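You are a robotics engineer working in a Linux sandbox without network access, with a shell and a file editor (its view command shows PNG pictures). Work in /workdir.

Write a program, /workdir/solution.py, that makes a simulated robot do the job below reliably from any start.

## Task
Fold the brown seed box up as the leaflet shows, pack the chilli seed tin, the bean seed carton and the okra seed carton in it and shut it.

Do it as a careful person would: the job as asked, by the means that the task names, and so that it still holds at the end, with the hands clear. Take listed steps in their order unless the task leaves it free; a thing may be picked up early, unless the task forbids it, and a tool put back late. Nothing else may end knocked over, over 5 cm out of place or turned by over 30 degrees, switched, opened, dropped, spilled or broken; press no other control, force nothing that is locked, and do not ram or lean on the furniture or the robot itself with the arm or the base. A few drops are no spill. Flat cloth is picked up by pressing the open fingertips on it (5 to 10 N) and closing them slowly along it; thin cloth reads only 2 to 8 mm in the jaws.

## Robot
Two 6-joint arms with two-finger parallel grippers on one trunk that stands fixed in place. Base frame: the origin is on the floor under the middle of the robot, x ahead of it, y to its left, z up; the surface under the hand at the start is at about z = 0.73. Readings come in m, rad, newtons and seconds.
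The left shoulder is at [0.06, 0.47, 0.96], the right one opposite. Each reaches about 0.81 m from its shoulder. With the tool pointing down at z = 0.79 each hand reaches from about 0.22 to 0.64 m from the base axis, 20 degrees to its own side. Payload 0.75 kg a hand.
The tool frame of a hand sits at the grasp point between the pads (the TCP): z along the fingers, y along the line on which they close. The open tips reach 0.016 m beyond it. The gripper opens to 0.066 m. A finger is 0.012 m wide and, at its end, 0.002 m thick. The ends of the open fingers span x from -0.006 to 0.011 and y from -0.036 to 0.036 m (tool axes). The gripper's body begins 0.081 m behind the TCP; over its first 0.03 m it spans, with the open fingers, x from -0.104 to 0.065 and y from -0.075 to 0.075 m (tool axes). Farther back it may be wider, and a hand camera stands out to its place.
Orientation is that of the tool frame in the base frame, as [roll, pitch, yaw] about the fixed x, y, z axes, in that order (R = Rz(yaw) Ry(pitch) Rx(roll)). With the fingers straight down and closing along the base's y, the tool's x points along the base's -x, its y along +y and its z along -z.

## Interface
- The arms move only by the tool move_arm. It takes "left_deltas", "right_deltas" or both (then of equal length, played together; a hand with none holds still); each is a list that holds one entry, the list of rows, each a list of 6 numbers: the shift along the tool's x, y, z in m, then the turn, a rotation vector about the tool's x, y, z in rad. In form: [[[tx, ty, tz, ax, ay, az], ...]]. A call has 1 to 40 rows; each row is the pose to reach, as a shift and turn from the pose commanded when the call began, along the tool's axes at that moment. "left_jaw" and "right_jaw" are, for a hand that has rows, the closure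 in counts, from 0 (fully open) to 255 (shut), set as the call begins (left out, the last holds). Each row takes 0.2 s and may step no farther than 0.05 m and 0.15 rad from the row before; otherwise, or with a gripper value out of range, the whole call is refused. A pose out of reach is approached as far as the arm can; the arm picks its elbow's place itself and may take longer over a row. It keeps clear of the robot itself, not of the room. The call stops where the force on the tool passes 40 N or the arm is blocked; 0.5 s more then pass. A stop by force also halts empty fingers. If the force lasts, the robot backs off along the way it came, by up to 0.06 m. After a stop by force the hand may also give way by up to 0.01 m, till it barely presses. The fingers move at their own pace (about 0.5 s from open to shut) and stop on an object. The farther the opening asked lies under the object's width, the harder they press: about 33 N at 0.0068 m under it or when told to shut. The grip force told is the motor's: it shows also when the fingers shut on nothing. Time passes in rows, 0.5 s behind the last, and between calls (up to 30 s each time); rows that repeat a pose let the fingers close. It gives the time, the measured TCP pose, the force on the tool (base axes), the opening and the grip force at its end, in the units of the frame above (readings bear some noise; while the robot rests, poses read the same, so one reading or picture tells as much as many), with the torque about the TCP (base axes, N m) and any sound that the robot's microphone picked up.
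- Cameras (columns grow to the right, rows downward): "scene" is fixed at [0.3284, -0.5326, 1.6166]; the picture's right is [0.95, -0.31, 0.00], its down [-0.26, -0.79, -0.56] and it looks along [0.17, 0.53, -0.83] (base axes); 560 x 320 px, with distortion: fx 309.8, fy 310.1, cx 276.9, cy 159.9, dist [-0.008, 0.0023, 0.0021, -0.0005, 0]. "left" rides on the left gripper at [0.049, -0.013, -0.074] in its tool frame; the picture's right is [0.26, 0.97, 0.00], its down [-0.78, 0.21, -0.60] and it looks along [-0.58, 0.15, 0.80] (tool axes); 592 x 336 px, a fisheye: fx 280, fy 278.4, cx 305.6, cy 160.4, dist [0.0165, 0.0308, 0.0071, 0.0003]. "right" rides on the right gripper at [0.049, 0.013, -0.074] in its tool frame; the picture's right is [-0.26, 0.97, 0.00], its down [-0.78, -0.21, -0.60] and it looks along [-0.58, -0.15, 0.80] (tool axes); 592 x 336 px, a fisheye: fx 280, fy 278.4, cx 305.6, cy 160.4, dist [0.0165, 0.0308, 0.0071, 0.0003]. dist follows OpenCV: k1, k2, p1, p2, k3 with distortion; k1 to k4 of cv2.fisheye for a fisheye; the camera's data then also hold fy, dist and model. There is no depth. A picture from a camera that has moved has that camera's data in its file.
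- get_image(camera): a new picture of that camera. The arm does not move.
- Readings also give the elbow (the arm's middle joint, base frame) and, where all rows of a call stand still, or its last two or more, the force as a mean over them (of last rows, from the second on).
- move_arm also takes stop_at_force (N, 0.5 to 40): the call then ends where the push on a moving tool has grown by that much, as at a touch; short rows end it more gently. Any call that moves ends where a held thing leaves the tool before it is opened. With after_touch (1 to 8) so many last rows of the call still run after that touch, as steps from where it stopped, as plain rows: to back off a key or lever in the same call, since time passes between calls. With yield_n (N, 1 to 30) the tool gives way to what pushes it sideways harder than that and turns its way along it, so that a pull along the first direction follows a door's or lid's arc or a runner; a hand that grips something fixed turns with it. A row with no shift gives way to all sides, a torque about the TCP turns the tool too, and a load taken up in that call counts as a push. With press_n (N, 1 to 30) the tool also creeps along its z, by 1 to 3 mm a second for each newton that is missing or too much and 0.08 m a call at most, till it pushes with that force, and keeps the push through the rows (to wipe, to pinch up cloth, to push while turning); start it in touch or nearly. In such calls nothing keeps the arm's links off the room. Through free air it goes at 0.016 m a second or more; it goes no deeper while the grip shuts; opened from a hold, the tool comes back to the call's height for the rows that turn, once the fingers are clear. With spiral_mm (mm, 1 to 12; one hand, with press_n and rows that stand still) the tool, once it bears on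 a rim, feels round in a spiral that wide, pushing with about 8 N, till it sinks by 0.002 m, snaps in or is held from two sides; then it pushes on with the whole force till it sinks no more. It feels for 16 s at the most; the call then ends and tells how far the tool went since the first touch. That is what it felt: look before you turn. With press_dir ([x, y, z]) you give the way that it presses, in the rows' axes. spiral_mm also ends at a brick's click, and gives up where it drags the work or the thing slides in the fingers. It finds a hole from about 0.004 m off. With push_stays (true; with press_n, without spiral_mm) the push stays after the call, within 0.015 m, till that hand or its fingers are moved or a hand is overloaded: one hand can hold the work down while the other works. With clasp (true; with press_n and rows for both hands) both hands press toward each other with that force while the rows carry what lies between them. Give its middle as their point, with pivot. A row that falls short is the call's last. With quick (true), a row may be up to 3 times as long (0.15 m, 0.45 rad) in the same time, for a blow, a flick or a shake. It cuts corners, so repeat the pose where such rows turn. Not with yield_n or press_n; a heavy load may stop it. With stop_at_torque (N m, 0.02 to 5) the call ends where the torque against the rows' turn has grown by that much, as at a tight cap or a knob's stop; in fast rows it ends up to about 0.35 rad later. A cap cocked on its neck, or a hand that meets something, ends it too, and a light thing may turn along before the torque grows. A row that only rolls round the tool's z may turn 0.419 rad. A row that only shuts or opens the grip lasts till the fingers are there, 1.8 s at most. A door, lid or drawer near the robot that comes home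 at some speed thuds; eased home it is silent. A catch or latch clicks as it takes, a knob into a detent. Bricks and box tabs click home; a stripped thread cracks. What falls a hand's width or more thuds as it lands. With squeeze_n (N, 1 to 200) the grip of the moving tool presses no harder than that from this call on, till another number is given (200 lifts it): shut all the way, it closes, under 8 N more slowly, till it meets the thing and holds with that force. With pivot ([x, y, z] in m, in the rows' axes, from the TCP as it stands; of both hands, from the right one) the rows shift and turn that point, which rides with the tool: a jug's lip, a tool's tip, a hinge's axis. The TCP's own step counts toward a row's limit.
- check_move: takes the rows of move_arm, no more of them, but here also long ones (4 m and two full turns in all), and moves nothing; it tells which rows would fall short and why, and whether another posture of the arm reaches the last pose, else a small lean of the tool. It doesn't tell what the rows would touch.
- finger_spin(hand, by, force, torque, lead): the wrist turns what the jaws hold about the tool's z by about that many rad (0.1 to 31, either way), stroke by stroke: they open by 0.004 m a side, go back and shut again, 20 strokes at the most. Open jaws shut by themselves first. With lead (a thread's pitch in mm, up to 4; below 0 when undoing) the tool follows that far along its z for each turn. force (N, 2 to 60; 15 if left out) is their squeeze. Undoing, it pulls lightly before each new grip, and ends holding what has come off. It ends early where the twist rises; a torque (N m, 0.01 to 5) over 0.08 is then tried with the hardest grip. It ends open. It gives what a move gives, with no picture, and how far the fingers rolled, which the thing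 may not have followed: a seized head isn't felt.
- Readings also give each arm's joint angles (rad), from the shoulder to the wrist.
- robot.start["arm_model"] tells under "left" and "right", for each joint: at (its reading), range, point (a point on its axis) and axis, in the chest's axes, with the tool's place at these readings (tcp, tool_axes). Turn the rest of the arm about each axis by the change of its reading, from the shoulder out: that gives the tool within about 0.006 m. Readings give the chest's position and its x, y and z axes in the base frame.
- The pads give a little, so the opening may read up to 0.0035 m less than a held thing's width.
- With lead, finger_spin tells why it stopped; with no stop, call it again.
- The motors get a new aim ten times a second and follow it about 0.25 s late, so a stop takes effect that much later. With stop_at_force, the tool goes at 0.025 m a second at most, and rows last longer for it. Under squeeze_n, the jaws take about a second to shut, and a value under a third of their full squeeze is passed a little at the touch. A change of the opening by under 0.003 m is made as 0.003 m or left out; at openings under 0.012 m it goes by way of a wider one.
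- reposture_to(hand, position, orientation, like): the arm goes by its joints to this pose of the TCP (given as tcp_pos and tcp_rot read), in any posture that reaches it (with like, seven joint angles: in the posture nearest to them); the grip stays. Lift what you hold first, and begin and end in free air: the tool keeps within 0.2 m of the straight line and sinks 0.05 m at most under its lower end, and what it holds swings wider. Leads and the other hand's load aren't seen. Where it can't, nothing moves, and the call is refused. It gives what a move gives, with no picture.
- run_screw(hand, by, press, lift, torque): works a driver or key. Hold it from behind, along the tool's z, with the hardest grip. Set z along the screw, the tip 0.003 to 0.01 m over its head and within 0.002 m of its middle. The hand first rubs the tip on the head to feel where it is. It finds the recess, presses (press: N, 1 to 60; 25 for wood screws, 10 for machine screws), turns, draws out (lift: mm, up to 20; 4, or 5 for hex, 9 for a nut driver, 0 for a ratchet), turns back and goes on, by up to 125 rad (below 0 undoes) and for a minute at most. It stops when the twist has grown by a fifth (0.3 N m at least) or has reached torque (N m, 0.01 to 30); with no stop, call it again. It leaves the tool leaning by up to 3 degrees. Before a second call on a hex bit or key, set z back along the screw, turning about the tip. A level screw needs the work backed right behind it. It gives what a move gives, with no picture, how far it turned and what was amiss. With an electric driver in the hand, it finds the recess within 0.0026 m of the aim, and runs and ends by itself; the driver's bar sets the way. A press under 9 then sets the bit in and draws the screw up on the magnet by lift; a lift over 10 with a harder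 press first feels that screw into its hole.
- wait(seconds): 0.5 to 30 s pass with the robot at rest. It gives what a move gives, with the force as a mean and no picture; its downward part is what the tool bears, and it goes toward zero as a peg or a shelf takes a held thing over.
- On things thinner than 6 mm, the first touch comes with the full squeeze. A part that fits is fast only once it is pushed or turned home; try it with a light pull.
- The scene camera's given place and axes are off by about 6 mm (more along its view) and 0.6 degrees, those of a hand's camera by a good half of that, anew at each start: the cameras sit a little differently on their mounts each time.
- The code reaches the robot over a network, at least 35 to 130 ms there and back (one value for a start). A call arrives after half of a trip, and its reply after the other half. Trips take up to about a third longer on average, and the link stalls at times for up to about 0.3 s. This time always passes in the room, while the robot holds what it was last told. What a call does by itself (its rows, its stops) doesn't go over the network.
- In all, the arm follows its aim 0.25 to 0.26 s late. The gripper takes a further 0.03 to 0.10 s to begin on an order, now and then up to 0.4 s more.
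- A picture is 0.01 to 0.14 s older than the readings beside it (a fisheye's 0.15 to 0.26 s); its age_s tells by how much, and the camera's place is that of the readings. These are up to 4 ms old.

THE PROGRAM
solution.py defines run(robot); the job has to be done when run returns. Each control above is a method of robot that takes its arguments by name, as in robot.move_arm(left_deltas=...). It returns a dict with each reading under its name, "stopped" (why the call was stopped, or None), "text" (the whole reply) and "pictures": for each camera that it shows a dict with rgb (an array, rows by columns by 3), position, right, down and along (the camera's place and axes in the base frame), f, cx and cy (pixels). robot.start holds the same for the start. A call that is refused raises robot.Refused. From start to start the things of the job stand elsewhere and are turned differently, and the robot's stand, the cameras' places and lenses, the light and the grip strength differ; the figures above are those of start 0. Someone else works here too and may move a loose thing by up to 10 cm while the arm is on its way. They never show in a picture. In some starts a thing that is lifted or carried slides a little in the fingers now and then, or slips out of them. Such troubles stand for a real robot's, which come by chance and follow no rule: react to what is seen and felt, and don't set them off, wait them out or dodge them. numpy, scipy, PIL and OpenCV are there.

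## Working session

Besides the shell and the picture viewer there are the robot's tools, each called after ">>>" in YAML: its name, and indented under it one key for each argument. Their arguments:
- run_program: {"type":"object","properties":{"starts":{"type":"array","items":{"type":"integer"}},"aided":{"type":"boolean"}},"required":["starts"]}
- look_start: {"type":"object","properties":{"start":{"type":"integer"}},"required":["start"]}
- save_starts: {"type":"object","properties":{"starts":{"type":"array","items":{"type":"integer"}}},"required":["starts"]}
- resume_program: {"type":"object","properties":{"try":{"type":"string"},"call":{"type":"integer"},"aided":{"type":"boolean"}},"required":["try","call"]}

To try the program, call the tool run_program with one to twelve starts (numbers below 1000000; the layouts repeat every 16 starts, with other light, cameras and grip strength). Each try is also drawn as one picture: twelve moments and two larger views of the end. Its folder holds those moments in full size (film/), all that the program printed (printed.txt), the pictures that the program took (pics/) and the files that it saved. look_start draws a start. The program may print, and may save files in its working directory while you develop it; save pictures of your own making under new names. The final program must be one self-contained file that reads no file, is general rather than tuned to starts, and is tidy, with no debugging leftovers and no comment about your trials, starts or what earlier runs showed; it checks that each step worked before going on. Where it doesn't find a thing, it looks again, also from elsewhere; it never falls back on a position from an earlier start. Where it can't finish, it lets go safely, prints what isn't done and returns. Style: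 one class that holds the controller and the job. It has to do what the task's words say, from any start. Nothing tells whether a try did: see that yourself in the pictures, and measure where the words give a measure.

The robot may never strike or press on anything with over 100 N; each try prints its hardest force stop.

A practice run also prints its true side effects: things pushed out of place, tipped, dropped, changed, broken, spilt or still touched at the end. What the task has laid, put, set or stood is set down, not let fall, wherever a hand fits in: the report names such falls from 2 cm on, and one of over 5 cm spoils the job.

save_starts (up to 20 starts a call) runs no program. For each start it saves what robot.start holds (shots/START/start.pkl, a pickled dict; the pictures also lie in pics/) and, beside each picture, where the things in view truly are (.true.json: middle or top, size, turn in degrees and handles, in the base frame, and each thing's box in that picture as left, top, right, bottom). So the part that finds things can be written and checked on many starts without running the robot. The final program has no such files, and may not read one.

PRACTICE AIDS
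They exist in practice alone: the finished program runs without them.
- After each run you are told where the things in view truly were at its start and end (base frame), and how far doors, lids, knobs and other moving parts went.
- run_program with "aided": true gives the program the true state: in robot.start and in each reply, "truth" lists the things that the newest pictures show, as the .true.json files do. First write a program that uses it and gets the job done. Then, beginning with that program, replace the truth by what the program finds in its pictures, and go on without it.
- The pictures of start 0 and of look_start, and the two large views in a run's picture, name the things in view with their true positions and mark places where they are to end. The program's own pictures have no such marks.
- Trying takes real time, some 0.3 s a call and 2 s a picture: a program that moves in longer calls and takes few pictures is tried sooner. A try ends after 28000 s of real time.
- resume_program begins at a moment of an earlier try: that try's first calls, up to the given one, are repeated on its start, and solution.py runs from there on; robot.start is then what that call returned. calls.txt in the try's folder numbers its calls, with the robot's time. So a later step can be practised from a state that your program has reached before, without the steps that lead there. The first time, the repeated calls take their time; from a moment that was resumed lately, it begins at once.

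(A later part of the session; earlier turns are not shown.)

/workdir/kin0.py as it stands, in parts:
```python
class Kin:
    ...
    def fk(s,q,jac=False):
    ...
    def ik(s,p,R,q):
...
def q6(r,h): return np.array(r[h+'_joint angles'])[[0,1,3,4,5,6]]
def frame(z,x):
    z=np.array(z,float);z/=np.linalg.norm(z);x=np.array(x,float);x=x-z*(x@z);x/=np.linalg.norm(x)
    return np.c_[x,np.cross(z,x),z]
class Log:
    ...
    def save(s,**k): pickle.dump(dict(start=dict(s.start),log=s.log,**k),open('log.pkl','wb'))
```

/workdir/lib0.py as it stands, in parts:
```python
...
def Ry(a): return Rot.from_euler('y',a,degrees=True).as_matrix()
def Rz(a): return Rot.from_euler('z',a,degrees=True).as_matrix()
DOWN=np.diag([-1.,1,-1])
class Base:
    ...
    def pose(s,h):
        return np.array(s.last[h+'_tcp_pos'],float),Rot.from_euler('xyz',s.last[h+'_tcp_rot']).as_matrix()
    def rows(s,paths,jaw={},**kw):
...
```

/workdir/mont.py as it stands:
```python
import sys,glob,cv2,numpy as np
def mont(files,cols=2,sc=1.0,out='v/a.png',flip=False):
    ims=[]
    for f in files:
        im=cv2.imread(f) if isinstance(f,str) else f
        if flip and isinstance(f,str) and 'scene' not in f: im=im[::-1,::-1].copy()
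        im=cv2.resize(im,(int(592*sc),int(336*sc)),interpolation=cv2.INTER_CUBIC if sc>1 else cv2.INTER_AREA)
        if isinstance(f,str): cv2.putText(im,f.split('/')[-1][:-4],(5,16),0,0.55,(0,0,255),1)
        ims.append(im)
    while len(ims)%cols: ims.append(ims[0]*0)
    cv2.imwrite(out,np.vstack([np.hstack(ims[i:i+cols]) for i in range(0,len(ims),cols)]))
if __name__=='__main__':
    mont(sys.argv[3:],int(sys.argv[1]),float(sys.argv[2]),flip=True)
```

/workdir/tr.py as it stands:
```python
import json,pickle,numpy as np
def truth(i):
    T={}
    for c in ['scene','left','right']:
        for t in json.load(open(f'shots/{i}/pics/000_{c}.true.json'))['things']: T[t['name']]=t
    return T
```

```bash
cd /workdir; cat > ctl0.py <<'E'
TIP=np.array([0.0025,0,0.016])
class Ctl(Base):
    PLAY=np.array([3,17.5,8,3,3.6,4])*1e-3
    def __init__(s,robot):
        Base.__init__(s,robot)
        s.K={h:Kin(robot.start['arm_model'][h]) for h in s.cmd}
        s.q={h:q6(s.last,h) for h in s.cmd}; s.dir={h:np.zeros(6) for h in s.cmd}
        s.aim={}
    def sync(s,h,p,R):
        s.last=s.r.reposture_to(hand=h,position=list(p),orientation=list(Rot.from_matrix(R).as_euler('xyz')))
        s.cmd[h]=(np.array(p),R); s.aim[h]=s.tip(h); s.q[h]=q6(s.last,h)
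    def tip(s,h):
        p,R=s.pose(h); return p+R@TIP,R
    def comp(s,h,p,R):
        K=s.K[h]; q,ok=K.ik(p-R@TIP,R,s.q[h])
        if not ok: raise RuntimeError(f'reach {h} {p}')
        if abs(q[4])<0.2: print('near singular',h,p,q)
        s.dir[h]=np.clip(s.dir[h]+(q-s.q[h])/0.002,-1,1); s.q[h]=q
        t,_,J,P=K.fk(q,True)
        M=[(1,(P[1]+P[2])/2,0.8),(2,(P[2]+P[4])/2,0.74),(5,(P[4]+t)/2,0.75)]
        g=np.array([sum(m*np.cross(c-P[j],[0,0,-9.81])@J[3:,j] for k,c,m in M if k>=j) for j in range(6)])
        return K.fk(q+s.dir[h]*s.PLAY-g*[0,3.68e-3,2.3e-3,0,0,0])
    def play(s,paths,jaw={},**kw):
        n=len(next(iter(paths.values())))
        P={h:[s.comp(h,*x) for x in v] for h,v in paths.items()}
        for i in range(0,n,40):
            s.rows({h:v[i:i+40] for h,v in P.items()},jaw,**kw)
            x=[l for l in s.last['text'].split('\n') if not l.startswith(('left_','right_','chest','time','truth'))and 'allow' not in l]
            if x: print('NOTE',[l[:200] for l in x])
        for h,v in paths.items(): s.aim[h]=v[-1]
    def mv(s,step=0.025,ang=0.1,jaw={},n=1,hold=0,kw={},**T):
        T={h:(np.array(t[0],float),t[1]) if isinstance(t,tuple) else (np.array(t,float),s.aim[h][1]) for h,t in T.items()}
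        for h,(p,R) in T.items():
            p0,R0=s.aim[h]
            n=max(n,int(np.ceil(np.linalg.norm(p-p0)/step)),int(np.ceil(Rot.from_matrix(R0.T@R).magnitude()/ang)))
        P={}
        for h,(p,R) in T.items():
            p0,R0=s.aim[h]; v=Rot.from_matrix(R0.T@R).as_rotvec()
            P[h]=[(p0+(p-p0)*t,R0@Rot.from_rotvec(v*t).as_matrix()) for t in list(np.arange(1,n+1)/n)+[1]*hold]
        s.play(P,jaw,**kw)
    def tr(s): return {t['name'].replace('brown seed box','').strip():t for t in s.last.get('truth',[])}
    def st(s,tag,*hs):
        T=s.tr(); o=f'{tag} #{len(s.r.log)}'
        for h in hs:
            p=s.tip(h)[0]; o+=f" | {h[0]} {((p-s.B[0])@s.B[1]*1e3).round(1)} e{((p-s.aim[h][0])@s.B[1]*1e3).round(0)} F{(np.array(s.last[h+'_contact_force'])@s.B[1]).round(0)} w{s.last[h+'_gripper_width']*1e3:.1f}"
        if '' in T: o+=f" | box {((np.array(T['']['centre'])-s.B[0])@s.B[1]*1e3).round(0)} {T['']['yaw']} t{T['']['tilt']}"
        o+=' '+' '.join(f"{''.join(w[0] for w in n.split())}={t['now']:.0f}" for n,t in sorted(T.items()) if abs(t.get('now',0))>0.6)
        print(' '.join(o.split()))
    def boxtruth(s):
        t=s.tr()['']; s.B=(np.array([*t['centre'][:2],0.73]),Rz(t['yaw']))
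    def W(s,x,y,z): return s.B[0]+s.B[1]@np.array([x,y,z])*1e-3
    def O(s,z,x): return s.B[1]@frame(z,x)
    def pic(s,*cs):
        for c in cs: r=s.r.get_image(camera=c)
        if 'truth' in r: s.last=dict(s.last,truth=r['truth'])
def sd(a): return np.sin(np.radians(a))
def cd(a): return np.cos(np.radians(a))
def run(robot):
    robot=Log(robot); b=Ctl(robot)
    try: exp(b)
    finally: robot.save()
E
cat > e4.py <<'E'
def exp(b):
    b.boxtruth()
    b.sync('left',[0.32,0.2,1.0],DOWN); b.sync('right',[0.34,-0.25,1.0],DOWN)
    OL=b.O([sd(25),0,-cd(25)],[-1,0,0]); OR=b.O([-sd(35),0,-cd(35)],[0,-1,0])
    b.mv(left=(b.W(-20,0,30),OL),right=(b.W(155,0,30),OR),jaw=dict(left=255,right=255),hold=1); b.st('above','left','right')
    b.pic('left','right')
    for z in (10,5,0,-5,-10,-15,-20,-25):
        b.mv(left=b.W(-20,0,z),right=b.W(155,0,max(z,-10))); b.st('down','left','right')
    b.pic('left','right')
    for x in (150,146,143,140,137):
        b.mv(right=b.W(x,0,-10)); b.st('in','right')
    b.pic('left','right')
    for a in (5,10,15,20,30,45,60,75,90,105,120):
        b.mv(right=b.W(91.5+42*cd(a)+4*sd(a),0,42*sd(a)-3),n=2); b.st(f'arc{a}','right')
        if a in (30,90): b.pic('left')
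    b.mv(right=b.W(130,0,70)); b.st('off','right'); b.pic('left')
    for i in range(3):
        b.last=b.r.wait(seconds=3); b.st('wait')
E
cat lib0.py kin0.py ctl0.py e4.py > solution.py
```

```text
(no output)
```

>>> run_program:
  starts: [14]
  aided: true

```text
start 14: the program ran to its end; ended at 40 s after 40 calls; force stops 1, the hardest at 40 N; side effects: seed box is still touched; picture: runs/006_start14/film.png
truly, at the start (base frame, m): brown seed box middle [0.358, -0.017, 0.731], turned -88.0 degrees; chilli seed tin middle [0.395, 0.308, 0.74], turned -80.0 degrees; brown seed box inside top [0.359, -0.017, 0.733], turned -88.0 degrees; bean seed carton middle [0.352, -0.334, 0.74], turned -68.0 degrees; okra seed carton middle [0.45, -0.311, 0.74], turned -93.0 degrees; brown seed box left front ear middle [0.257, 0.096, 0.731], turned to -0.0 degrees (shut 90.0, open 0.0); brown seed box front wall middle [0.262, -0.02, 0.731], turned to -0.0 degrees (shut 90.0, open 0.0); brown seed box left side middle [0.354, 0.099, 0.731], turned to 0.0 degrees (shut 90.0, open 0.0); brown seed box wall top middle [0.234, -0.021, 0.731], turned to -0.0 degrees (shut 90.0, open 0.0); brown seed box inner wall middle [0.208, -0.021, 0.731], turned to -0.0 degrees (shut 90.0, open 0.0); brown seed box left back ear middle [0.449, 0.101, 0.731], turned to 0.0 degrees (shut 90.0, open 0.0); brown seed box right side middle [0.361, -0.133, 0.731], turned to 0.0 degrees (shut 90.0, open 0.0); brown seed box back wall middle [0.453, -0.014, 0.731], turned to -0.0 degrees (shut 90.0, open 0.0); brown seed box right front ear middle [0.264, -0.135, 0.731], turned to -0.0 degrees (shut 90.0, open 0.0); brown seed box right back ear middle [0.456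, -0.13, 0.731], turned to 0.0 degrees (shut 90.0, open 0.0); brown seed box left lid wing middle [0.544, 0.093, 0.731], turned to 0.0 degrees (shut 90.0, open 0.0)
truly, at the end (base frame, m): brown seed box middle [0.368, -0.016, 0.732], turned -90.0 degrees; chilli seed tin middle [0.395, 0.308, 0.74], turned -80.0 degrees; brown seed box inside top [0.369, -0.016, 0.733], turned -90.0 degrees; bean seed carton middle [0.352, -0.334, 0.74], turned -68.0 degrees; okra seed carton middle [0.45, -0.311, 0.74], turned -93.0 degrees; brown seed box front wall middle [0.272, -0.016, 0.732], turned to 0.0 degrees (shut 90.0, open 0.0); brown seed box right side middle [0.368, -0.132, 0.731], turned to -0.0 degrees (shut 90.0, open 0.0); brown seed box back wall middle [0.463, -0.016, 0.731], turned to -0.0 degrees (shut 90.0, open 0.0); brown seed box left side middle [0.367, 0.1, 0.732], turned to 0.0 degrees (shut 90.0, open 0.0); brown seed box wall top middle [0.244, -0.016, 0.732], turned to -0.0 degrees (shut 90.0, open 0.0); brown seed box left front ear middle [0.27, 0.099, 0.732], turned to 0.0 degrees (shut 90.0, open 0.0); brown seed box right front ear middle [0.27, -0.132, 0.732], turned to 0.0 degrees (shut 90.0, open 0.0); brown seed box left back ear middle [0.463, 0.1, 0.732], turned to 0.0 degrees (shut 90.0, open 0.0); brown seed box inner wall middle [0.217, -0.016, 0.732], turned to -0.0 degrees (shut 90.0, open 0.0); brown seed box lid middle [0.554, -0.016, 0.731], turned to 0.0 degrees (shut 90.0, open 0.0); brown seed box right lid wing middle [0.557, -0.121, 0.732], turned to 0.0 degrees (shut 90.0, open 0.0)
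truly, parts that move: brown seed box left front ear turns from 90 (shut) to 0 (open) degrees: -0 at the start, -0 to -0 on the way, 0 at the end; brown seed box front wall turns from 90 (shut) to 0 (open) degrees: -0 at the start, -0 to -0 on the way, 0 at the end; brown seed box left side turns from 90 (shut) to 0 (open) degrees: 0 at the start, 0 to 0 on the way, 0 at the end; brown seed box wall top turns from 90 (shut) to 0 (open) degrees: -0 at the start, -0 to -0 on the way, -0 at the end; brown seed box inner wall turns from 90 (shut) to 0 (open) degrees: -0 at the start, -0 to -0 on the way, -0 at the end; brown seed box left back ear turns from 90 (shut) to 0 (open) degrees: 0 at the start, 0 to 0 on the way, 0 at the end; brown seed box right side turns from 90 (shut) to 0 (open) degrees: 0 at the start, 0 to 0 on the way, -0 at the end; brown seed box back wall turns from 90 (shut) to 0 (open) degrees: -0 at the start, -0 to -0 on the way, -0 at the end
 [13. 8. 1.] -88.0 t0
STOP stopped in row 1 (left hand): the force on the tool passed its limit at 40 N (the readings are from after the stop); the commanded pose is now the measured one
NOTE ['stops so far: 1, the hardest at 40 N', 'stopped in row 1 (left hand): the force on the tool passed its limit at 40 N (the readings are from after the stop); the commanded pose is now the measured one']
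in #18 | r [150.2 7.4 -5.1] e[7. 7. 5.] F[-3. 8. -0.] w0.0 | box [13. 9. 2.] -88.0 t0
NOTE ['stops so far: 1, the hardest at 40 N']
in #19 | r [139.5 2. -4. ] e[-1. 2. 6.] F[ 6. -7. 4.] w0.0 | box [2. 9. 1.] -90.0 t0
NOTE ['stops so far: 1, the hardest at 40 N']
in #20 | r [136.1 2.7 -2.7] e[-1. 3. 7.] F[ 6. -7. 6.] w0.0 | box [-1. 10. 2.] -90.0 t0
NOTE ['stops so far: 1, the hardest at 40 N']
arc5 #23 | r [131.9 1.2 6.5] e[-2. 1. 6.] F[ 1. -1. -8.] w0.0 | box [-1. 10. 2.] -90.0 t0
NOTE ['stops so far: 1, the hardest at 40 N']
arc10 #24 | r [130.5 3.1 12.3] e[-3. 3. 8.] F[-4. 7. -9.] w0.0 | box [-1. 10. 2.] -90.0 t0
NOTE ['stops so far: 1, the hardest at 40 N']
arc15 #25 | r [131.2 1.2 14.8] e[-2. 1. 7.] F[-3. 6. -9.] w0.0 | box [-1. 10. 2.] -90.0 t0
NOTE ['stops so far: 1, the hardest at 40 N']
arc20 #26 | r [130.5 1.4 18.7] e[-2. 1. 7.] F[-4. 8. -9.] w0.0 | box [-1. 10. 2.] -90.0 t0
NOTE ['stops so far: 1, the hardest at 40 N']
arc30 #27 | r [129.2 0.9 25.2] e[-1. 1. 7.] F[ 1. -2. -8.] w0.0 | box [-1. 10. 2.] -90.0 t0
NOTE ['stops so far: 1, the hardest at 40 N']
arc45 #29 | r [123.4 2.9 33.2] e[-1. 3. 7.] F[ 2. -2. -8.] w0.0 | box [-1. 10. 2.] -90.0 t0
NOTE ['stops so far: 1, the hardest at 40 N']
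arc60 #30 | r [115.2 2.3 40.6] e[-1. 2. 7.] F[ 1. -2. -7.] w0.0 | box [-1. 10. 2.] -90.0 t0
NOTE ['stops so far: 1, the hardest at 40 N']
arc75 #31 | r [105.3 1.9 44.7] e[-1. 2. 7.] F[ 1. -2. -7.] w0.0 | box [-1. 10. 2.] -90.0 t0
NOTE ['stops so far: 1, the hardest at 40 N']
arc90 #32 | r [94. 1.6 46.7] e[-1. 2. 8.] F[ 8. -9. 5.] w0.0 | box [-1. 10. 2.] -90.0 t0
NOTE ['stops so far: 1, the hardest at 40 N']
arc105 #34 | r [83.5 1.9 45.3] e[-1. 2. 8.] F[ 8. -8. 5.] w0.0 | box [-1. 10. 2.] -90.0 t0
NOTE ['stops so far: 1, the hardest at 40 N']
arc120 #35 | r [73.5 1.5 41.6] e[-0. 1. 8.] F[ 8. -8. 6.] w0.0 | box [-1. 10. 2.] -90.0 t0
NOTE ['stops so far: 1, the hardest at 40 N']
off #36 | r [128. 2.1 75.6] e[-2. 2. 6.] F[-6. 9. -8.] w0.0 | box [-1. 10. 2.] -90.0 t0
wait #38 | box [-1. 10. 2.] -90.0 t0
wait #39 | box [-1. 10. 2.] -90.0 t0
wait #40 | box [-1. 10. 2.] -90.0 t0
```

```bash
cd /workdir; cat > last.sh <<'E'
d=$(ls -d runs/* | tail -1); echo $d; cut -c1-260 $d/printed.txt; python3 mont.py ${1:-3} ${2:-1} $(ls $d/pics/*.png | grep -v '/000_')
E
sh last.sh
```

```text
runs/006_start14
above #3 | l [-18.5 0.6 35.3] e[1. 1. 5.] F[-9. -7. 5.] w0.0 | r [155.5 1.8 29.2] e[ 0. 2. -1.] F[ 4. -9. 5.] w0.0 | box [0. 0. 1.] -88.0 t0
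down #6 | l [-18.2 1.1 15.2] e[2. 1. 5.] F[-8. -6. 5.] w0.0 | r [155.5 -0.4 10.5] e[ 0. -0. 0.] F[ 5. -7. 6.] w0.0 | box [0. 0. 1.] -88.0 t0
down #7 | l [-17.6 1.2 11.3] e[2. 1. 6.] F[-9. -7. 7.] w0.0 | r [155.2 1.3 6.2] e[0. 1. 1.] F[ 4. -5. 6.] w0.0 | box [0. 0. 1.] -88.0 t0
down #8 | l [-15.6 2.4 11.2] e[ 4. 2. 11.] F[-12. -8. 13.] w0.0 | r [155.9 0.6 0.6] e[1. 1. 1.] F[ 4. -9. 7.] w0.0 | box [2. 1. 1.] -88.0 t0
down #9 | l [-13.4 4.2 11. ] e[ 7. 4. 16.] F[-10. -7. 16.] w0.0 | r [155.6 1. -4. ] e[1. 1. 1.] F[ 5. -6. 7.] w0.0 | box [5. 2. 1.] -88.0 t0
down #10 | l [-11.5 5.2 10.8] e[ 8. 5. 21.] F[-13. -9. 21.] w0.0 | r [155.4 1.5 -5.1] e[0. 1. 5.] F[ 9. -12. 18.] w0.0 | box [6. 3. 1.] -88.0 t0
down #11 | l [-9.4 6.8 10.9] e[11. 7. 26.] F[-15. -10. 23.] w0.0 | r [155.3 1.6 -5.2] e[0. 2. 5.] F[ 9. -13. 18.] w0.0 | box [9. 5. 1.] -88.0 t0
down #12 | l [-7. 8.5 11. ] e[13. 9. 31.] F[-17. -11. 28.] w0.0 | r [155.2 1.7 -5.3] e[0. 2. 5.] F[ 9. -12. 18.] w0.0 | box [11. 7. 1.] -88.0 t0
down #13 | l [-5.1 9.9 11.1] e[15. 10. 36.] F[-18. -12. 30.] w0.0 | r [155.2 1.7 -5.3] e[0. 2. 5.] F[ 8. -12. 19.] w0.0 | box [13. 8. 1.] -88.0 t0
in #16 | r [154.3 2.5 -5.4] e[4. 3. 5.] F[ 18. -13. 22.] w0.0 | box [13. 8. 1.] -88.0 t0
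in #17 | r [151.5 4.2 -5.3] e[5. 4. 5.] F[ 18. -13. 19.] w0.0 | box [13. 8. 1.] -88.0 t0
STOP stopped in row 1 (left hand): the force on the tool passed its limit at 40 N (the readings are from after the stop); the commanded pose is now the measured one
NOTE ['stops so far: 1, the hardest at 40 N', 'stopped in row 1 (left hand): the force on the tool passed its limit at 40 N (the readings are from after the stop); the commanded pose is now the measured one']
in #18 | r [150.2 7.4 -5.1] e[7. 7. 5.] F[-3. 8. -0.] w0.0 | box [13. 9. 2.] -88.0 t0
NOTE ['stops so far: 1, the hardest at 40 N']
in #19 | r [139.5 2. -4. ] e[-1. 2. 6.] F[ 6. -7. 4.] w0.0 | box [2. 9. 1.] -90.0 t0
NOTE ['stops so far: 1, the hardest at 40 N']
in #20 | r [136.1 2.7 -2.7] e[-1. 3. 7.] F[ 6. -7. 6.] w0.0 | box [-1. 10. 2.] -90.0 t0
NOTE ['stops so far: 1, the hardest at 40 N']
arc5 #23 | r [131.9 1.2 6.5] e[-2. 1. 6.] F[ 1. -1. -8.] w0.0 | box [-1. 10. 2.] -90.0 t0
NOTE ['stops so far: 1, the hardest at 40 N']
arc10 #24 | r [130.5 3.1 12.3] e[-3. 3. 8.] F[-4. 7. -9.] w0.0 | box [-1. 10. 2.] -90.0 t0
NOTE ['stops so far: 1, the hardest at 40 N']
arc15 #25 | r [131.2 1.2 14.8] e[-2. 1. 7.] F[-3. 6. -9.] w0.0 | box [-1. 10. 2.] -90.0 t0
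NOTE ['stops so far: 1, the hardest at 40 N']
arc20 #26 | r [130.5 1.4 18.7] e[-2. 1. 7.] F[-4. 8. -9.] w0.0 | box [-1. 10. 2.] -90.0 t0
NOTE ['stops so far: 1, the hardest at 40 N']
arc30 #27 | r [129.2 0.9 25.2] e[-1. 1. 7.] F[ 1. -2. -8.] w0.0 | box [-1. 10. 2.] -90.0 t0
NOTE ['stops so far: 1, the hardest at 40 N']
arc45 #29 | r [123.4 2.9 33.2] e[-1. 3. 7.] F[ 2. -2. -8.] w0.0 | box [-1. 10. 2.] -90.0 t0
NOTE ['stops so far: 1, the hardest at 40 N']
arc60 #30 | r [115.2 2.3 40.6] e[-1. 2. 7.] F[ 1. -2. -7.] w0.0 | box [-1. 10. 2.] -90.0 t0
NOTE ['stops so far: 1, the hardest at 40 N']
arc75 #31 | r [105.3 1.9 44.7] e[-1. 2. 7.] F[ 1. -2. -7.] w0.0 | box [-1. 10. 2.] -90.0 t0
NOTE ['stops so far: 1, the hardest at 40 N']
arc90 #32 | r [94. 1.6 46.7] e[-1. 2. 8.] F[ 8. -9. 5.] w0.0 | box [-1. 10. 2.] -90.0 t0
NOTE ['stops so far: 1, the hardest at 40 N']
arc105 #34 | r [83.5 1.9 45.3] e[-1. 2. 8.] F[ 8. -8. 5.] w0.0 | box [-1. 10. 2.] -90.0 t0
NOTE ['stops so far: 1, the hardest at 40 N']
arc120 #35 | r [73.5 1.5 41.6] e[-0. 1. 8.] F[ 8. -8. 6.] w0.0 | box [-1. 10. 2.] -90.0 t0
NOTE ['stops so far: 1, the hardest at 40 N']
off #36 | r [128. 2.1 75.6] e[-2. 2. 6.] F[-6. 9. -8.] w0.0 | box [-1. 10. 2.] -90.0 t0
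wait #38 | box [-1. 10. 2.] -90.0 t0
wait #39 | box [-1. 10. 2.] -90.0 t0
wait #40 | box [-1. 10. 2.] -90.0 t0
```

View /workdir/v/a.png

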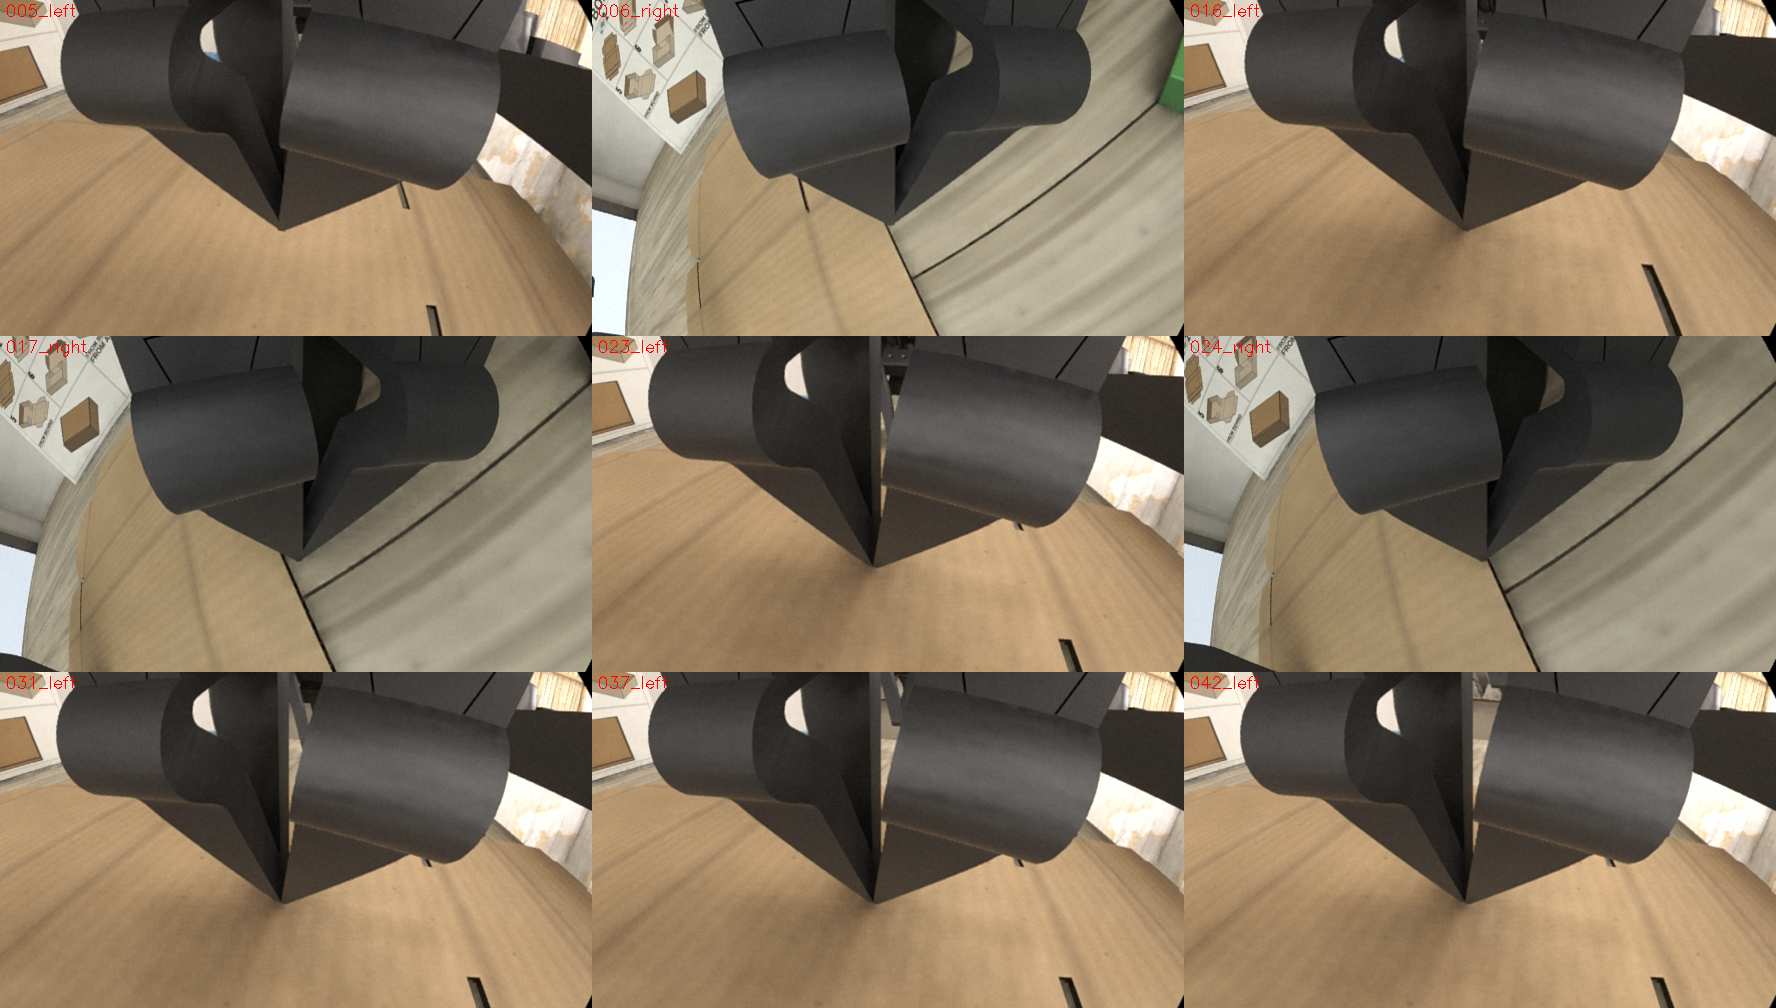

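```bash
cd /workdir; cat > vis0.py <<'E'
class Cam:
    def __init__(s,pic):
        s.rgb=np.asarray(pic['rgb']); s.p=np.array(pic['position'],float)
        s.R=Rot.from_matrix(np.c_[pic['right'],pic['down'],pic['along']]).as_matrix()
        s.f=np.array([pic['f'],pic.get('fy',pic['f'])]); s.c=np.array([pic['cx'],pic['cy']])
        s.k=np.array(pic.get('dist',[0]*5),float); s.fish=pic.get('model')=='fisheye'
    def proj(s,X,pose=None):
        p,R=pose or (s.p,s.R)
        v=(np.asarray(X)-p)@R; k=s.k
        if s.fish:
            r=np.hypot(v[...,0],v[...,1])+1e-12; t=np.arctan2(r,v[...,2]); t2=t*t
            u=v[...,:2]*(t*(1+t2*(k[0]+t2*(k[1]+t2*(k[2]+t2*k[3]))))/r)[...,None]
        else:
            z=np.maximum(v[...,2],1e-3); x=v[...,0]/z;y=v[...,1]/z;r2=np.minimum(x*x+y*y,2); g=1+r2*(k[0]+r2*(k[1]+r2*k[4]))
            u=np.stack([x*g+2*k[2]*x*y+k[3]*(r2+2*x*x),y*g+k[2]*(r2+2*y*y)+2*k[3]*x*y],-1)
        return u*s.f+s.c
    def ray(s,uv):
        u=(np.asarray(uv,float)-s.c)/s.f; k=s.k
        if s.fish:
            d=np.linalg.norm(u,axis=-1)+1e-12; t=d.copy()
            for i in range(20): t2=t*t; t=d/(1+t2*(k[0]+t2*(k[1]+t2*(k[2]+t2*k[3]))))
            return np.concatenate([u*(np.sin(t)/d)[...,None],np.cos(t)[...,None]],-1)
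        u=cv2.undistortPoints(u.reshape(-1,1,2),np.eye(3),k).reshape(u.shape)
        v=np.concatenate([u,np.ones_like(u[...,:1])],-1); return v/np.linalg.norm(v,axis=-1,keepdims=True)
def samp(im,uv):
    uv=np.asarray(uv,np.float32); sh=uv.shape[:-1]
    if uv.ndim!=3: uv=uv.reshape(-1,1,2) if uv.ndim==2 else uv.reshape(-1,uv.shape[-2],2)
    o=cv2.remap(im,np.clip(uv[...,0],-9,2000),np.clip(uv[...,1],-9,2000),cv2.INTER_LINEAR,borderValue=0)
    return o.reshape(sh+im.shape[2:])
E
cat > an2.py <<'E'
exec(open('lib0.py').read()+open('kin0.py').read()+open('vis0.py').read())
from mont import mont
o=[]
for i,c in ((0,'right'),(11,'left'),(2,'right'),(9,'scene'),(13,'scene'),(12,'scene')):
    s=pickle.load(open(f'shots/{i}/start.pkl','rb')); im=s['pictures'][c]['rgb']
    L=np.log(cv2.GaussianBlur(im.astype(np.float32),(0,0),0.8)+4)
    o.append(im[...,::-1].copy())
    for a in ((L[...,0]-L[...,1])*2,L[...,0]-L[...,2]):
        o.append(cv2.cvtColor(np.clip(a*350,0,255).astype(np.uint8),cv2.COLOR_GRAY2BGR))
mont(o,3,0.75)
E
python3 an2.py
```

```text
(no output)
```

View /workdir/v/a.png

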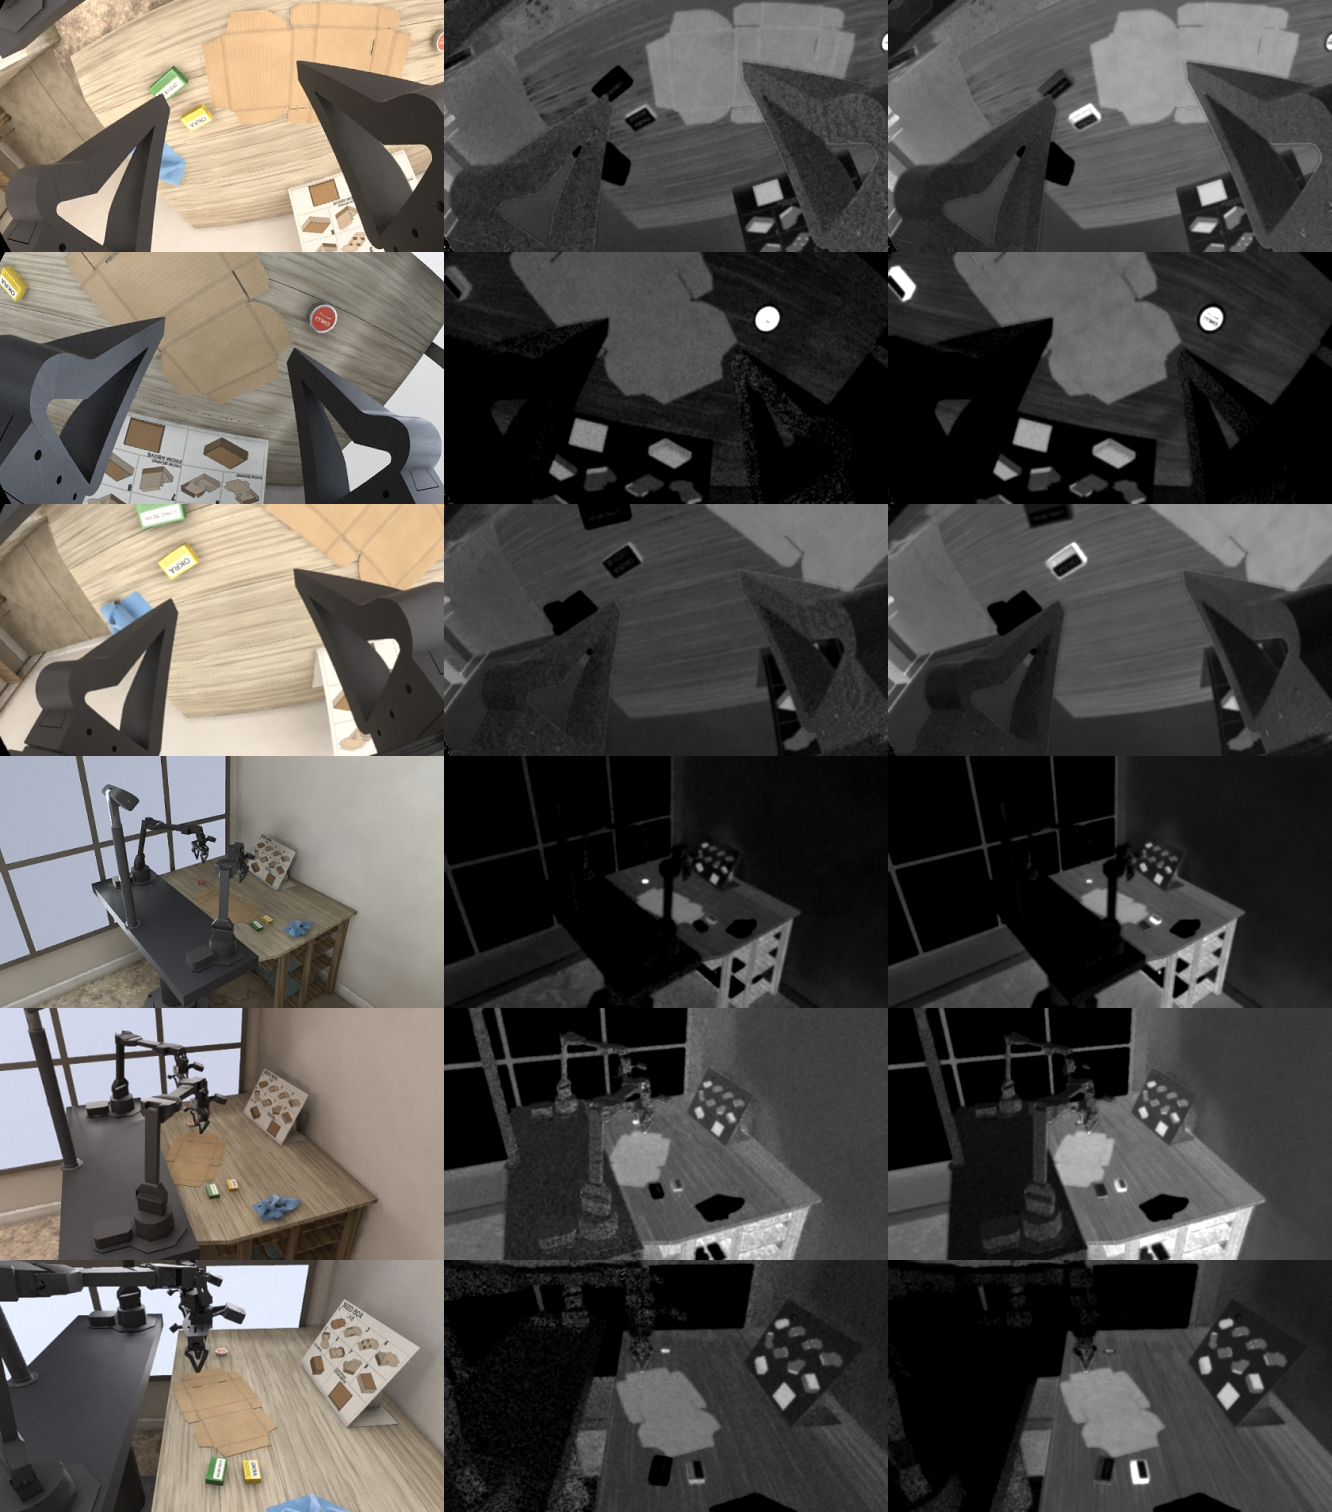

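```bash
cd /workdir; python3 - <<'E'
s=open('ctl0.py').read()
s=s.replace("""    def tr(s):""","""    def mvq(s,jaw={},hold=1,**T):
        n=1
        for h,q in T.items():
            while True:
                P=[s.K[h].fk(s.q[h]+(q-s.q[h])*t) for t in np.arange(n+1)/n]
                if all(np.linalg.norm(a[0]-c[0])<0.03 and Rot.from_matrix(a[1].T@c[1]).magnitude()<0.09 for a,c in zip(P,P[1:])): break
                n+=1+n//5
        f=lambda p,R:(p+R@TIP,R)
        s.play({h:[f(*s.K[h].fk(s.q[h]+(q-s.q[h])*t)) for t in list(np.arange(1,n+1)/n)+[1]*hold] for h,q in T.items()},jaw)
    def tr(s):""")
s=s.replace("'time','truth')","'time','truth','stops so far')")
s=s.replace("""    try: exp(b)
    finally: robot.save()""","""    import sys,traceback
    o=sys.stdout; sys.stdout=open('out.txt','w')
    try: exp(b)
    except Exception: traceback.print_exc(file=sys.stdout)
    finally: sys.stdout.close(); sys.stdout=o; robot.save()""")
open('ctl0.py','w').write(s)
E
sed -i 's/printed.txt/out.txt/' last.sh
cat > e5.py <<'E'
def exp(b):
    b.boxtruth()
    rng=np.random.default_rng(2)
    for h,sg in (('left',1),('right',-1)): b.sync(h,[0.33,sg*0.42,1.0],DOWN)
    b.pic('scene')
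    for h,sg in (('left',1),('right',-1)):
        home=b.q[h].copy(); n=0
        while n<30:
            R=Rz(-sg*rng.uniform(-20,130))@Ry(-rng.uniform(0,45)); R=R@Rz(rng.uniform(-100,100))@DOWN
            ctr=b.W(rng.uniform(-100,100),rng.uniform(-110,150),0)
            v=R@np.array([-0.3,0,0.95]); p=ctr-v*rng.uniform(0.06,0.22)
            if p[2]<0.775 or (p[0]<0.27): continue
            q,ok=b.K[h].ik(p-R@TIP,R,home)
            if not ok or q[4]<0.45 or q[2]<0.35: continue
            P=[b.K[h].fk(b.q[h]+(q-b.q[h])*t) for t in np.linspace(0,1,12)]
            if min((a+B@np.array([0,y,0.016]))[2] for a,B in P for y in(-.036,.036))<0.757: continue
            if min((a+B@np.array([x,y,-0.1]))[0] for a,B in P for x,y in((0,-.075),(0,.075),(-.1,0),(.065,0)))<0.2: continue
            b.mvq(hold=2,**{h:q}); b.pic(h); n+=1
        b.mv(**{h:b.aim[h][0]+[0,0,0.03]}) if 0 else None
        b.mvq(**{h:home})
E
cat lib0.py kin0.py ctl0.py e5.py > solution.py
```

```text
(no output)
```

>>> run_program:
  starts: [14,12,11]
  aided: true

```text
start 14: the program ran to its end; ended at 286 s after 128 calls; force stops 0; side effects: none; picture: runs/007_start14/film.png
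truly, at the start (base frame, m): brown seed box middle [0.358, -0.017, 0.731], turned -88.0 degrees; chilli seed tin middle [0.395, 0.308, 0.74], turned -80.0 degrees; brown seed box inside top [0.359, -0.017, 0.733], turned -88.0 degrees; bean seed carton middle [0.352, -0.334, 0.74], turned -68.0 degrees; okra seed carton middle [0.45, -0.311, 0.74], turned -93.0 degrees; brown seed box left front ear middle [0.257, 0.096, 0.731], turned to -0.0 degrees (shut 90.0, open 0.0); brown seed box front wall middle [0.262, -0.02, 0.731], turned to -0.0 degrees (shut 90.0, open 0.0); brown seed box left side middle [0.354, 0.099, 0.731], turned to 0.0 degrees (shut 90.0, open 0.0); brown seed box wall top middle [0.234, -0.021, 0.731], turned to -0.0 degrees (shut 90.0, open 0.0); brown seed box inner wall middle [0.208, -0.021, 0.731], turned to -0.0 degrees (shut 90.0, open 0.0); brown seed box left back ear middle [0.449, 0.101, 0.731], turned to 0.0 degrees (shut 90.0, open 0.0); brown seed box right side middle [0.361, -0.133, 0.731], turned to 0.0 degrees (shut 90.0, open 0.0); brown seed box back wall middle [0.453, -0.014, 0.731], turned to -0.0 degrees (shut 90.0, open 0.0); brown seed box right front ear middle [0.264, -0.135, 0.731], turned to -0.0 degrees (shut 90.0, open 0.0); brown seed box right back ear middle [0.456, -0.13, 0.731], turned to 0.0 degrees (shut 90.0, open 0.0); brown seed box left lid wing middle [0.544, 0.093, 0.731], turned to 0.0 degrees (shut 90.0, open 0.0)
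truly, at the end (base frame, m): brown seed box middle [0.358, -0.017, 0.731], turned -88.0 degrees; chilli seed tin middle [0.395, 0.308, 0.74], turned -80.0 degrees; brown seed box inside top [0.359, -0.017, 0.733], turned -88.0 degrees; bean seed carton middle [0.352, -0.334, 0.74], turned -68.0 degrees; okra seed carton middle [0.45, -0.311, 0.74], turned -93.0 degrees; blue cloth middle [0.539, -0.489, 0.747], its own corners [[0.525, -0.484, 0.731], [0.592, -0.505, 0.731], [0.656, -0.456, 0.731], [0.464, -0.434, 0.731]], 28% lying open; brown seed box right side middle [0.361, -0.133, 0.731], turned to 0.0 degrees (shut 90.0, open 0.0); brown seed box right front ear middle [0.264, -0.135, 0.731], turned to -0.0 degrees (shut 90.0, open 0.0); brown seed box right back ear middle [0.456, -0.13, 0.731], turned to 0.0 degrees (shut 90.0, open 0.0); brown seed box left side middle [0.354, 0.099, 0.731], turned to 0.0 degrees (shut 90.0, open 0.0); brown seed box left front ear middle [0.257, 0.096, 0.731], turned to -0.0 degrees (shut 90.0, open 0.0); brown seed box left back ear middle [0.449, 0.101, 0.731], turned to 0.0 degrees (shut 90.0, open 0.0)
truly, parts that move: brown seed box left front ear turns from 90 (shut) to 0 (open) degrees: -0 at the start, -0 to -0 on the way, -0 at the end; brown seed box front wall turns from 90 (shut) to 0 (open) degrees: -0 at the start, -0 to -0 on the way, -0 at the end; brown seed box left side turns from 90 (shut) to 0 (open) degrees: 0 at the start, 0 to 0 on the way, 0 at the end; brown seed box wall top turns from 90 (shut) to 0 (open) degrees: -0 at the start, -0 to -0 on the way, -0 at the end; brown seed box inner wall turns from 90 (shut) to 0 (open) degrees: -0 at the start, -0 to -0 on the way, -0 at the end;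 brown seed box left back ear turns from 90 (shut) to 0 (open) degrees: 0 at the start, 0 to 0 on the way, 0 at the end; brown seed box right side turns from 90 (shut) to 0 (open) degrees: 0 at the start, 0 to 0 on the way, 0 at the end; brown seed box back wall turns from 90 (shut) to 0 (open) degrees: -0 at the start, -0 to -0 on the way, -0 at the end

start 12: the program ran to its end; ended at 308 s after 130 calls; force stops 0; side effects: none; picture: runs/007_start12/film.png
truly, at the start (base frame, m): brown seed box middle [0.419, 0.026, 0.731], turned -164.0 degrees; chilli seed tin middle [0.462, 0.335, 0.74], turned -90.0 degrees; brown seed box inside top [0.419, 0.024, 0.733], turned -164.0 degrees; bean seed carton middle [0.406, -0.325, 0.74], turned -103.0 degrees; okra seed carton middle [0.496, -0.334, 0.74], turned -91.0 degrees; brown seed box right lid wing middle [0.37, -0.185, 0.731], turned to 0.0 degrees (shut 90.0, open 0.0); brown seed box front wall middle [0.393, 0.118, 0.731], turned to -0.0 degrees (shut 90.0, open 0.0); brown seed box right front ear middle [0.281, 0.088, 0.731], turned to -0.0 degrees (shut 90.0, open 0.0); brown seed box wall top middle [0.385, 0.145, 0.731], turned to -0.0 degrees (shut 90.0, open 0.0); brown seed box inner wall middle [0.378, 0.17, 0.731], turned to 0.0 degrees (shut 90.0, open 0.0); brown seed box right back ear middle [0.334, -0.097, 0.731], turned to 0.0 degrees (shut 90.0, open 0.0); brown seed box lid middle [0.47, -0.153, 0.731], turned to -0.0 degrees (shut 90.0, open 0.0); brown seed box lid flap middle [0.493, -0.236, 0.731], turned to -0.0 degrees (shut 90.0, open 0.0); brown seed box right side middle [0.308, -0.006, 0.731], turned to 0.0 degrees (shut 90.0, open 0.0); brown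 seed box back wall middle [0.445, -0.066, 0.731], turned to -0.0 degrees (shut 90.0, open 0.0); brown seed box left front ear middle [0.503, 0.151, 0.731], turned to -0.0 degrees (shut 90.0, open 0.0)
truly, at the end (base frame, m): brown seed box middle [0.419, 0.026, 0.731], turned -164.0 degrees; chilli seed tin middle [0.462, 0.335, 0.74], turned -90.0 degrees; brown seed box inside top [0.419, 0.024, 0.733], turned -164.0 degrees; bean seed carton middle [0.406, -0.325, 0.74], turned -103.0 degrees; okra seed carton middle [0.496, -0.334, 0.74], turned -91.0 degrees; brown seed box right lid wing middle [0.37, -0.185, 0.731], turned to 0.0 degrees (shut 90.0, open 0.0); brown seed box lid flap middle [0.493, -0.236, 0.731], turned to -0.0 degrees (shut 90.0, open 0.0); blue cloth middle [0.589, -0.489, 0.747], its own corners [[0.575, -0.484, 0.731], [0.642, -0.505, 0.731], [0.706, -0.456, 0.731], [0.514, -0.434, 0.731]], 28% lying open; brown seed box inner wall middle [0.378, 0.17, 0.731], turned to 0.0 degrees (shut 90.0, open 0.0); brown seed box wall top middle [0.385, 0.145, 0.731], turned to -0.0 degrees (shut 90.0, open 0.0); brown seed box lid middle [0.47, -0.153, 0.731], turned to -0.0 degrees (shut 90.0, open 0.0); brown seed box front wall middle [0.393, 0.118, 0.731], turned to -0.0 degrees (shut 90.0, open 0.0); brown seed box right back ear middle [0.334, -0.097, 0.731], turned to 0.0 degrees (shut 90.0, open 0.0); brown seed box left front ear middle [0.503, 0.151, 0.731], turned to -0.0 degrees (shut 90.0, open 0.0); brown seed box right front ear middle [0.281, 0.088, 0.731], turned to -0.0 degrees (shut 90.0, open 0.0)
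truly, parts that move: brown seed box right lid wing turns from 90 (shut) to 0 (open) degrees: 0 at the start, 0 to 0 on the way, 0 at the end; brown seed box front wall turns from 90 (shut) to 0 (open) degrees: -0 at the start, -0 to -0 on the way, -0 at the end; brown seed box right front ear turns from 90 (shut) to 0 (open) degrees: -0 at the start, -0 to -0 on the way, -0 at the end; brown seed box wall top turns from 90 (shut) to 0 (open) degrees: -0 at the start, -0 to -0 on the way, -0 at the end; brown seed box inner wall turns from 90 (shut) to 0 (open) degrees: 0 at the start, 0 to 0 on the way, 0 at the end; brown seed box right back ear turns from 90 (shut) to 0 (open) degrees: 0 at the start, 0 to 0 on the way, 0 at the end; brown seed box lid turns from 90 (shut) to 0 (open) degrees: -0 at the start, -0 to -0 on the way, -0 at the end; brown seed box lid flap turns from 90 (shut) to 0 (open) degrees: -0 at the start, -0 to -0 on the way, -0 at the end

start 11: the program ran to its end; ended at 310 s after 130 calls; force stops 0; side effects: none; picture: runs/007_start11/film.png
truly, at the start (base frame, m): brown seed box middle [0.39, 0.075, 0.731], turned -42.0 degrees; chilli seed tin middle [0.386, 0.357, 0.74], turned -93.0 degrees; brown seed box inside top [0.391, 0.077, 0.733], turned -42.0 degrees; bean seed carton middle [0.342, -0.287, 0.74], turned -85.0 degrees; okra seed carton middle [0.464, -0.242, 0.74], turned -129.0 degrees; brown seed box left back ear middle [0.367, 0.223, 0.731], turned to 0.0 degrees (shut 90.0, open 0.0); brown seed box left side middle [0.304, 0.152, 0.731], turned to 0.0 degrees (shut 90.0, open 0.0); brown seed box back wall middle [0.454, 0.147, 0.731], turned to -0.0 degrees (shut 90.0, open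 0.0); brown seed box left lid wing middle [0.438, 0.286, 0.731], turned to 0.0 degrees (shut 90.0, open 0.0); brown seed box lid middle [0.514, 0.214, 0.731], turned to -0.0 degrees (shut 90.0, open 0.0); brown seed box left front ear middle [0.239, 0.08, 0.731], turned to -0.0 degrees (shut 90.0, open 0.0); brown seed box front wall middle [0.326, 0.004, 0.731], turned to -0.0 degrees (shut 90.0, open 0.0); brown seed box right back ear middle [0.539, 0.069, 0.731], turned to 0.0 degrees (shut 90.0, open 0.0); brown seed box right front ear middle [0.411, -0.074, 0.731], turned to -0.0 degrees (shut 90.0, open 0.0); brown seed box inner wall middle [0.29, -0.037, 0.731], turned to 0.0 degrees (shut 90.0, open 0.0); brown seed box right side middle [0.476, -0.002, 0.731], turned to 0.0 degrees (shut 90.0, open 0.0)
truly, at the end (base frame, m): brown seed box middle [0.39, 0.075, 0.731], turned -42.0 degrees; chilli seed tin middle [0.386, 0.357, 0.74], turned -93.0 degrees; brown seed box inside top [0.391, 0.077, 0.733], turned -42.0 degrees; bean seed carton middle [0.342, -0.287, 0.74], turned -85.0 degrees; okra seed carton middle [0.464, -0.242, 0.74], turned -129.0 degrees; brown seed box left lid wing middle [0.438, 0.286, 0.731], turned to 0.0 degrees (shut 90.0, open 0.0); blue cloth middle [0.539, -0.439, 0.747], its own corners [[0.525, -0.434, 0.731], [0.592, -0.455, 0.731], [0.656, -0.406, 0.731], [0.464, -0.384, 0.731]], 28% lying open; brown seed box left back ear middle [0.367, 0.223, 0.731], turned to 0.0 degrees (shut 90.0, open 0.0); brown seed box left side middle [0.304, 0.152, 0.731], turned to 0.0 degrees (shut 90.0, open 0.0); brown seed box lid middle [0.514, 0.214, 0.731], turned to -0.0 degrees (shut 90.0, open 0.0); brown seed box lid flap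 middle [0.571, 0.278, 0.731], turned to -0.0 degrees (shut 90.0, open 0.0); brown seed box back wall middle [0.454, 0.147, 0.731], turned to -0.0 degrees (shut 90.0, open 0.0); brown seed box left front ear middle [0.239, 0.08, 0.731], turned to -0.0 degrees (shut 90.0, open 0.0); brown seed box right front ear middle [0.411, -0.074, 0.731], turned to -0.0 degrees (shut 90.0, open 0.0)
truly, parts that move: brown seed box left back ear turns from 90 (shut) to 0 (open) degrees: 0 at the start, 0 to 0 on the way, 0 at the end; brown seed box left side turns from 90 (shut) to 0 (open) degrees: 0 at the start, 0 to 0 on the way, 0 at the end; brown seed box back wall turns from 90 (shut) to 0 (open) degrees: -0 at the start, -0 to -0 on the way, -0 at the end; brown seed box left lid wing turns from 90 (shut) to 0 (open) degrees: 0 at the start, 0 to 0 on the way, 0 at the end; brown seed box lid turns from 90 (shut) to 0 (open) degrees: -0 at the start, -0 to -0 on the way, -0 at the end; brown seed box left front ear turns from 90 (shut) to 0 (open) degrees: -0 at the start, -0 to -0 on the way, -0 at the end; brown seed box front wall turns from 90 (shut) to 0 (open) degrees: -0 at the start, -0 to -0 on the way, -0 at the end; brown seed box right back ear turns from 90 (shut) to 0 (open) degrees: 0 at the start, 0 to 0 on the way, 0 at the end
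```

```bash
cd /workdir; cat runs/007*/out.txt | cut -c1-200 | head -20; cat > an2.py <<'E'
exec(open('lib0.py').read()+open('kin0.py').read()+open('vis0.py').read())
from tr import truth
o=[]
for i in (15,12,7):
    s=pickle.load(open(f'shots/{i}/start.pkl','rb')); c=Cam(s['pictures']['scene']); t=truth(i)['brown seed box']
    x,y=np.meshgrid(np.arange(-170,170,.625),np.arange(320,-210,-.625))
    X=np.stack([x,y,x*0+2],-1)*1e-3@Rz(t['yaw']).T+t['centre']
    o.append(samp(c.rgb,c.proj(X))[...,::-1])
cv2.imwrite('v/a.png',np.hstack(o))
E
python3 an2.py
```

```text
(no output)
```

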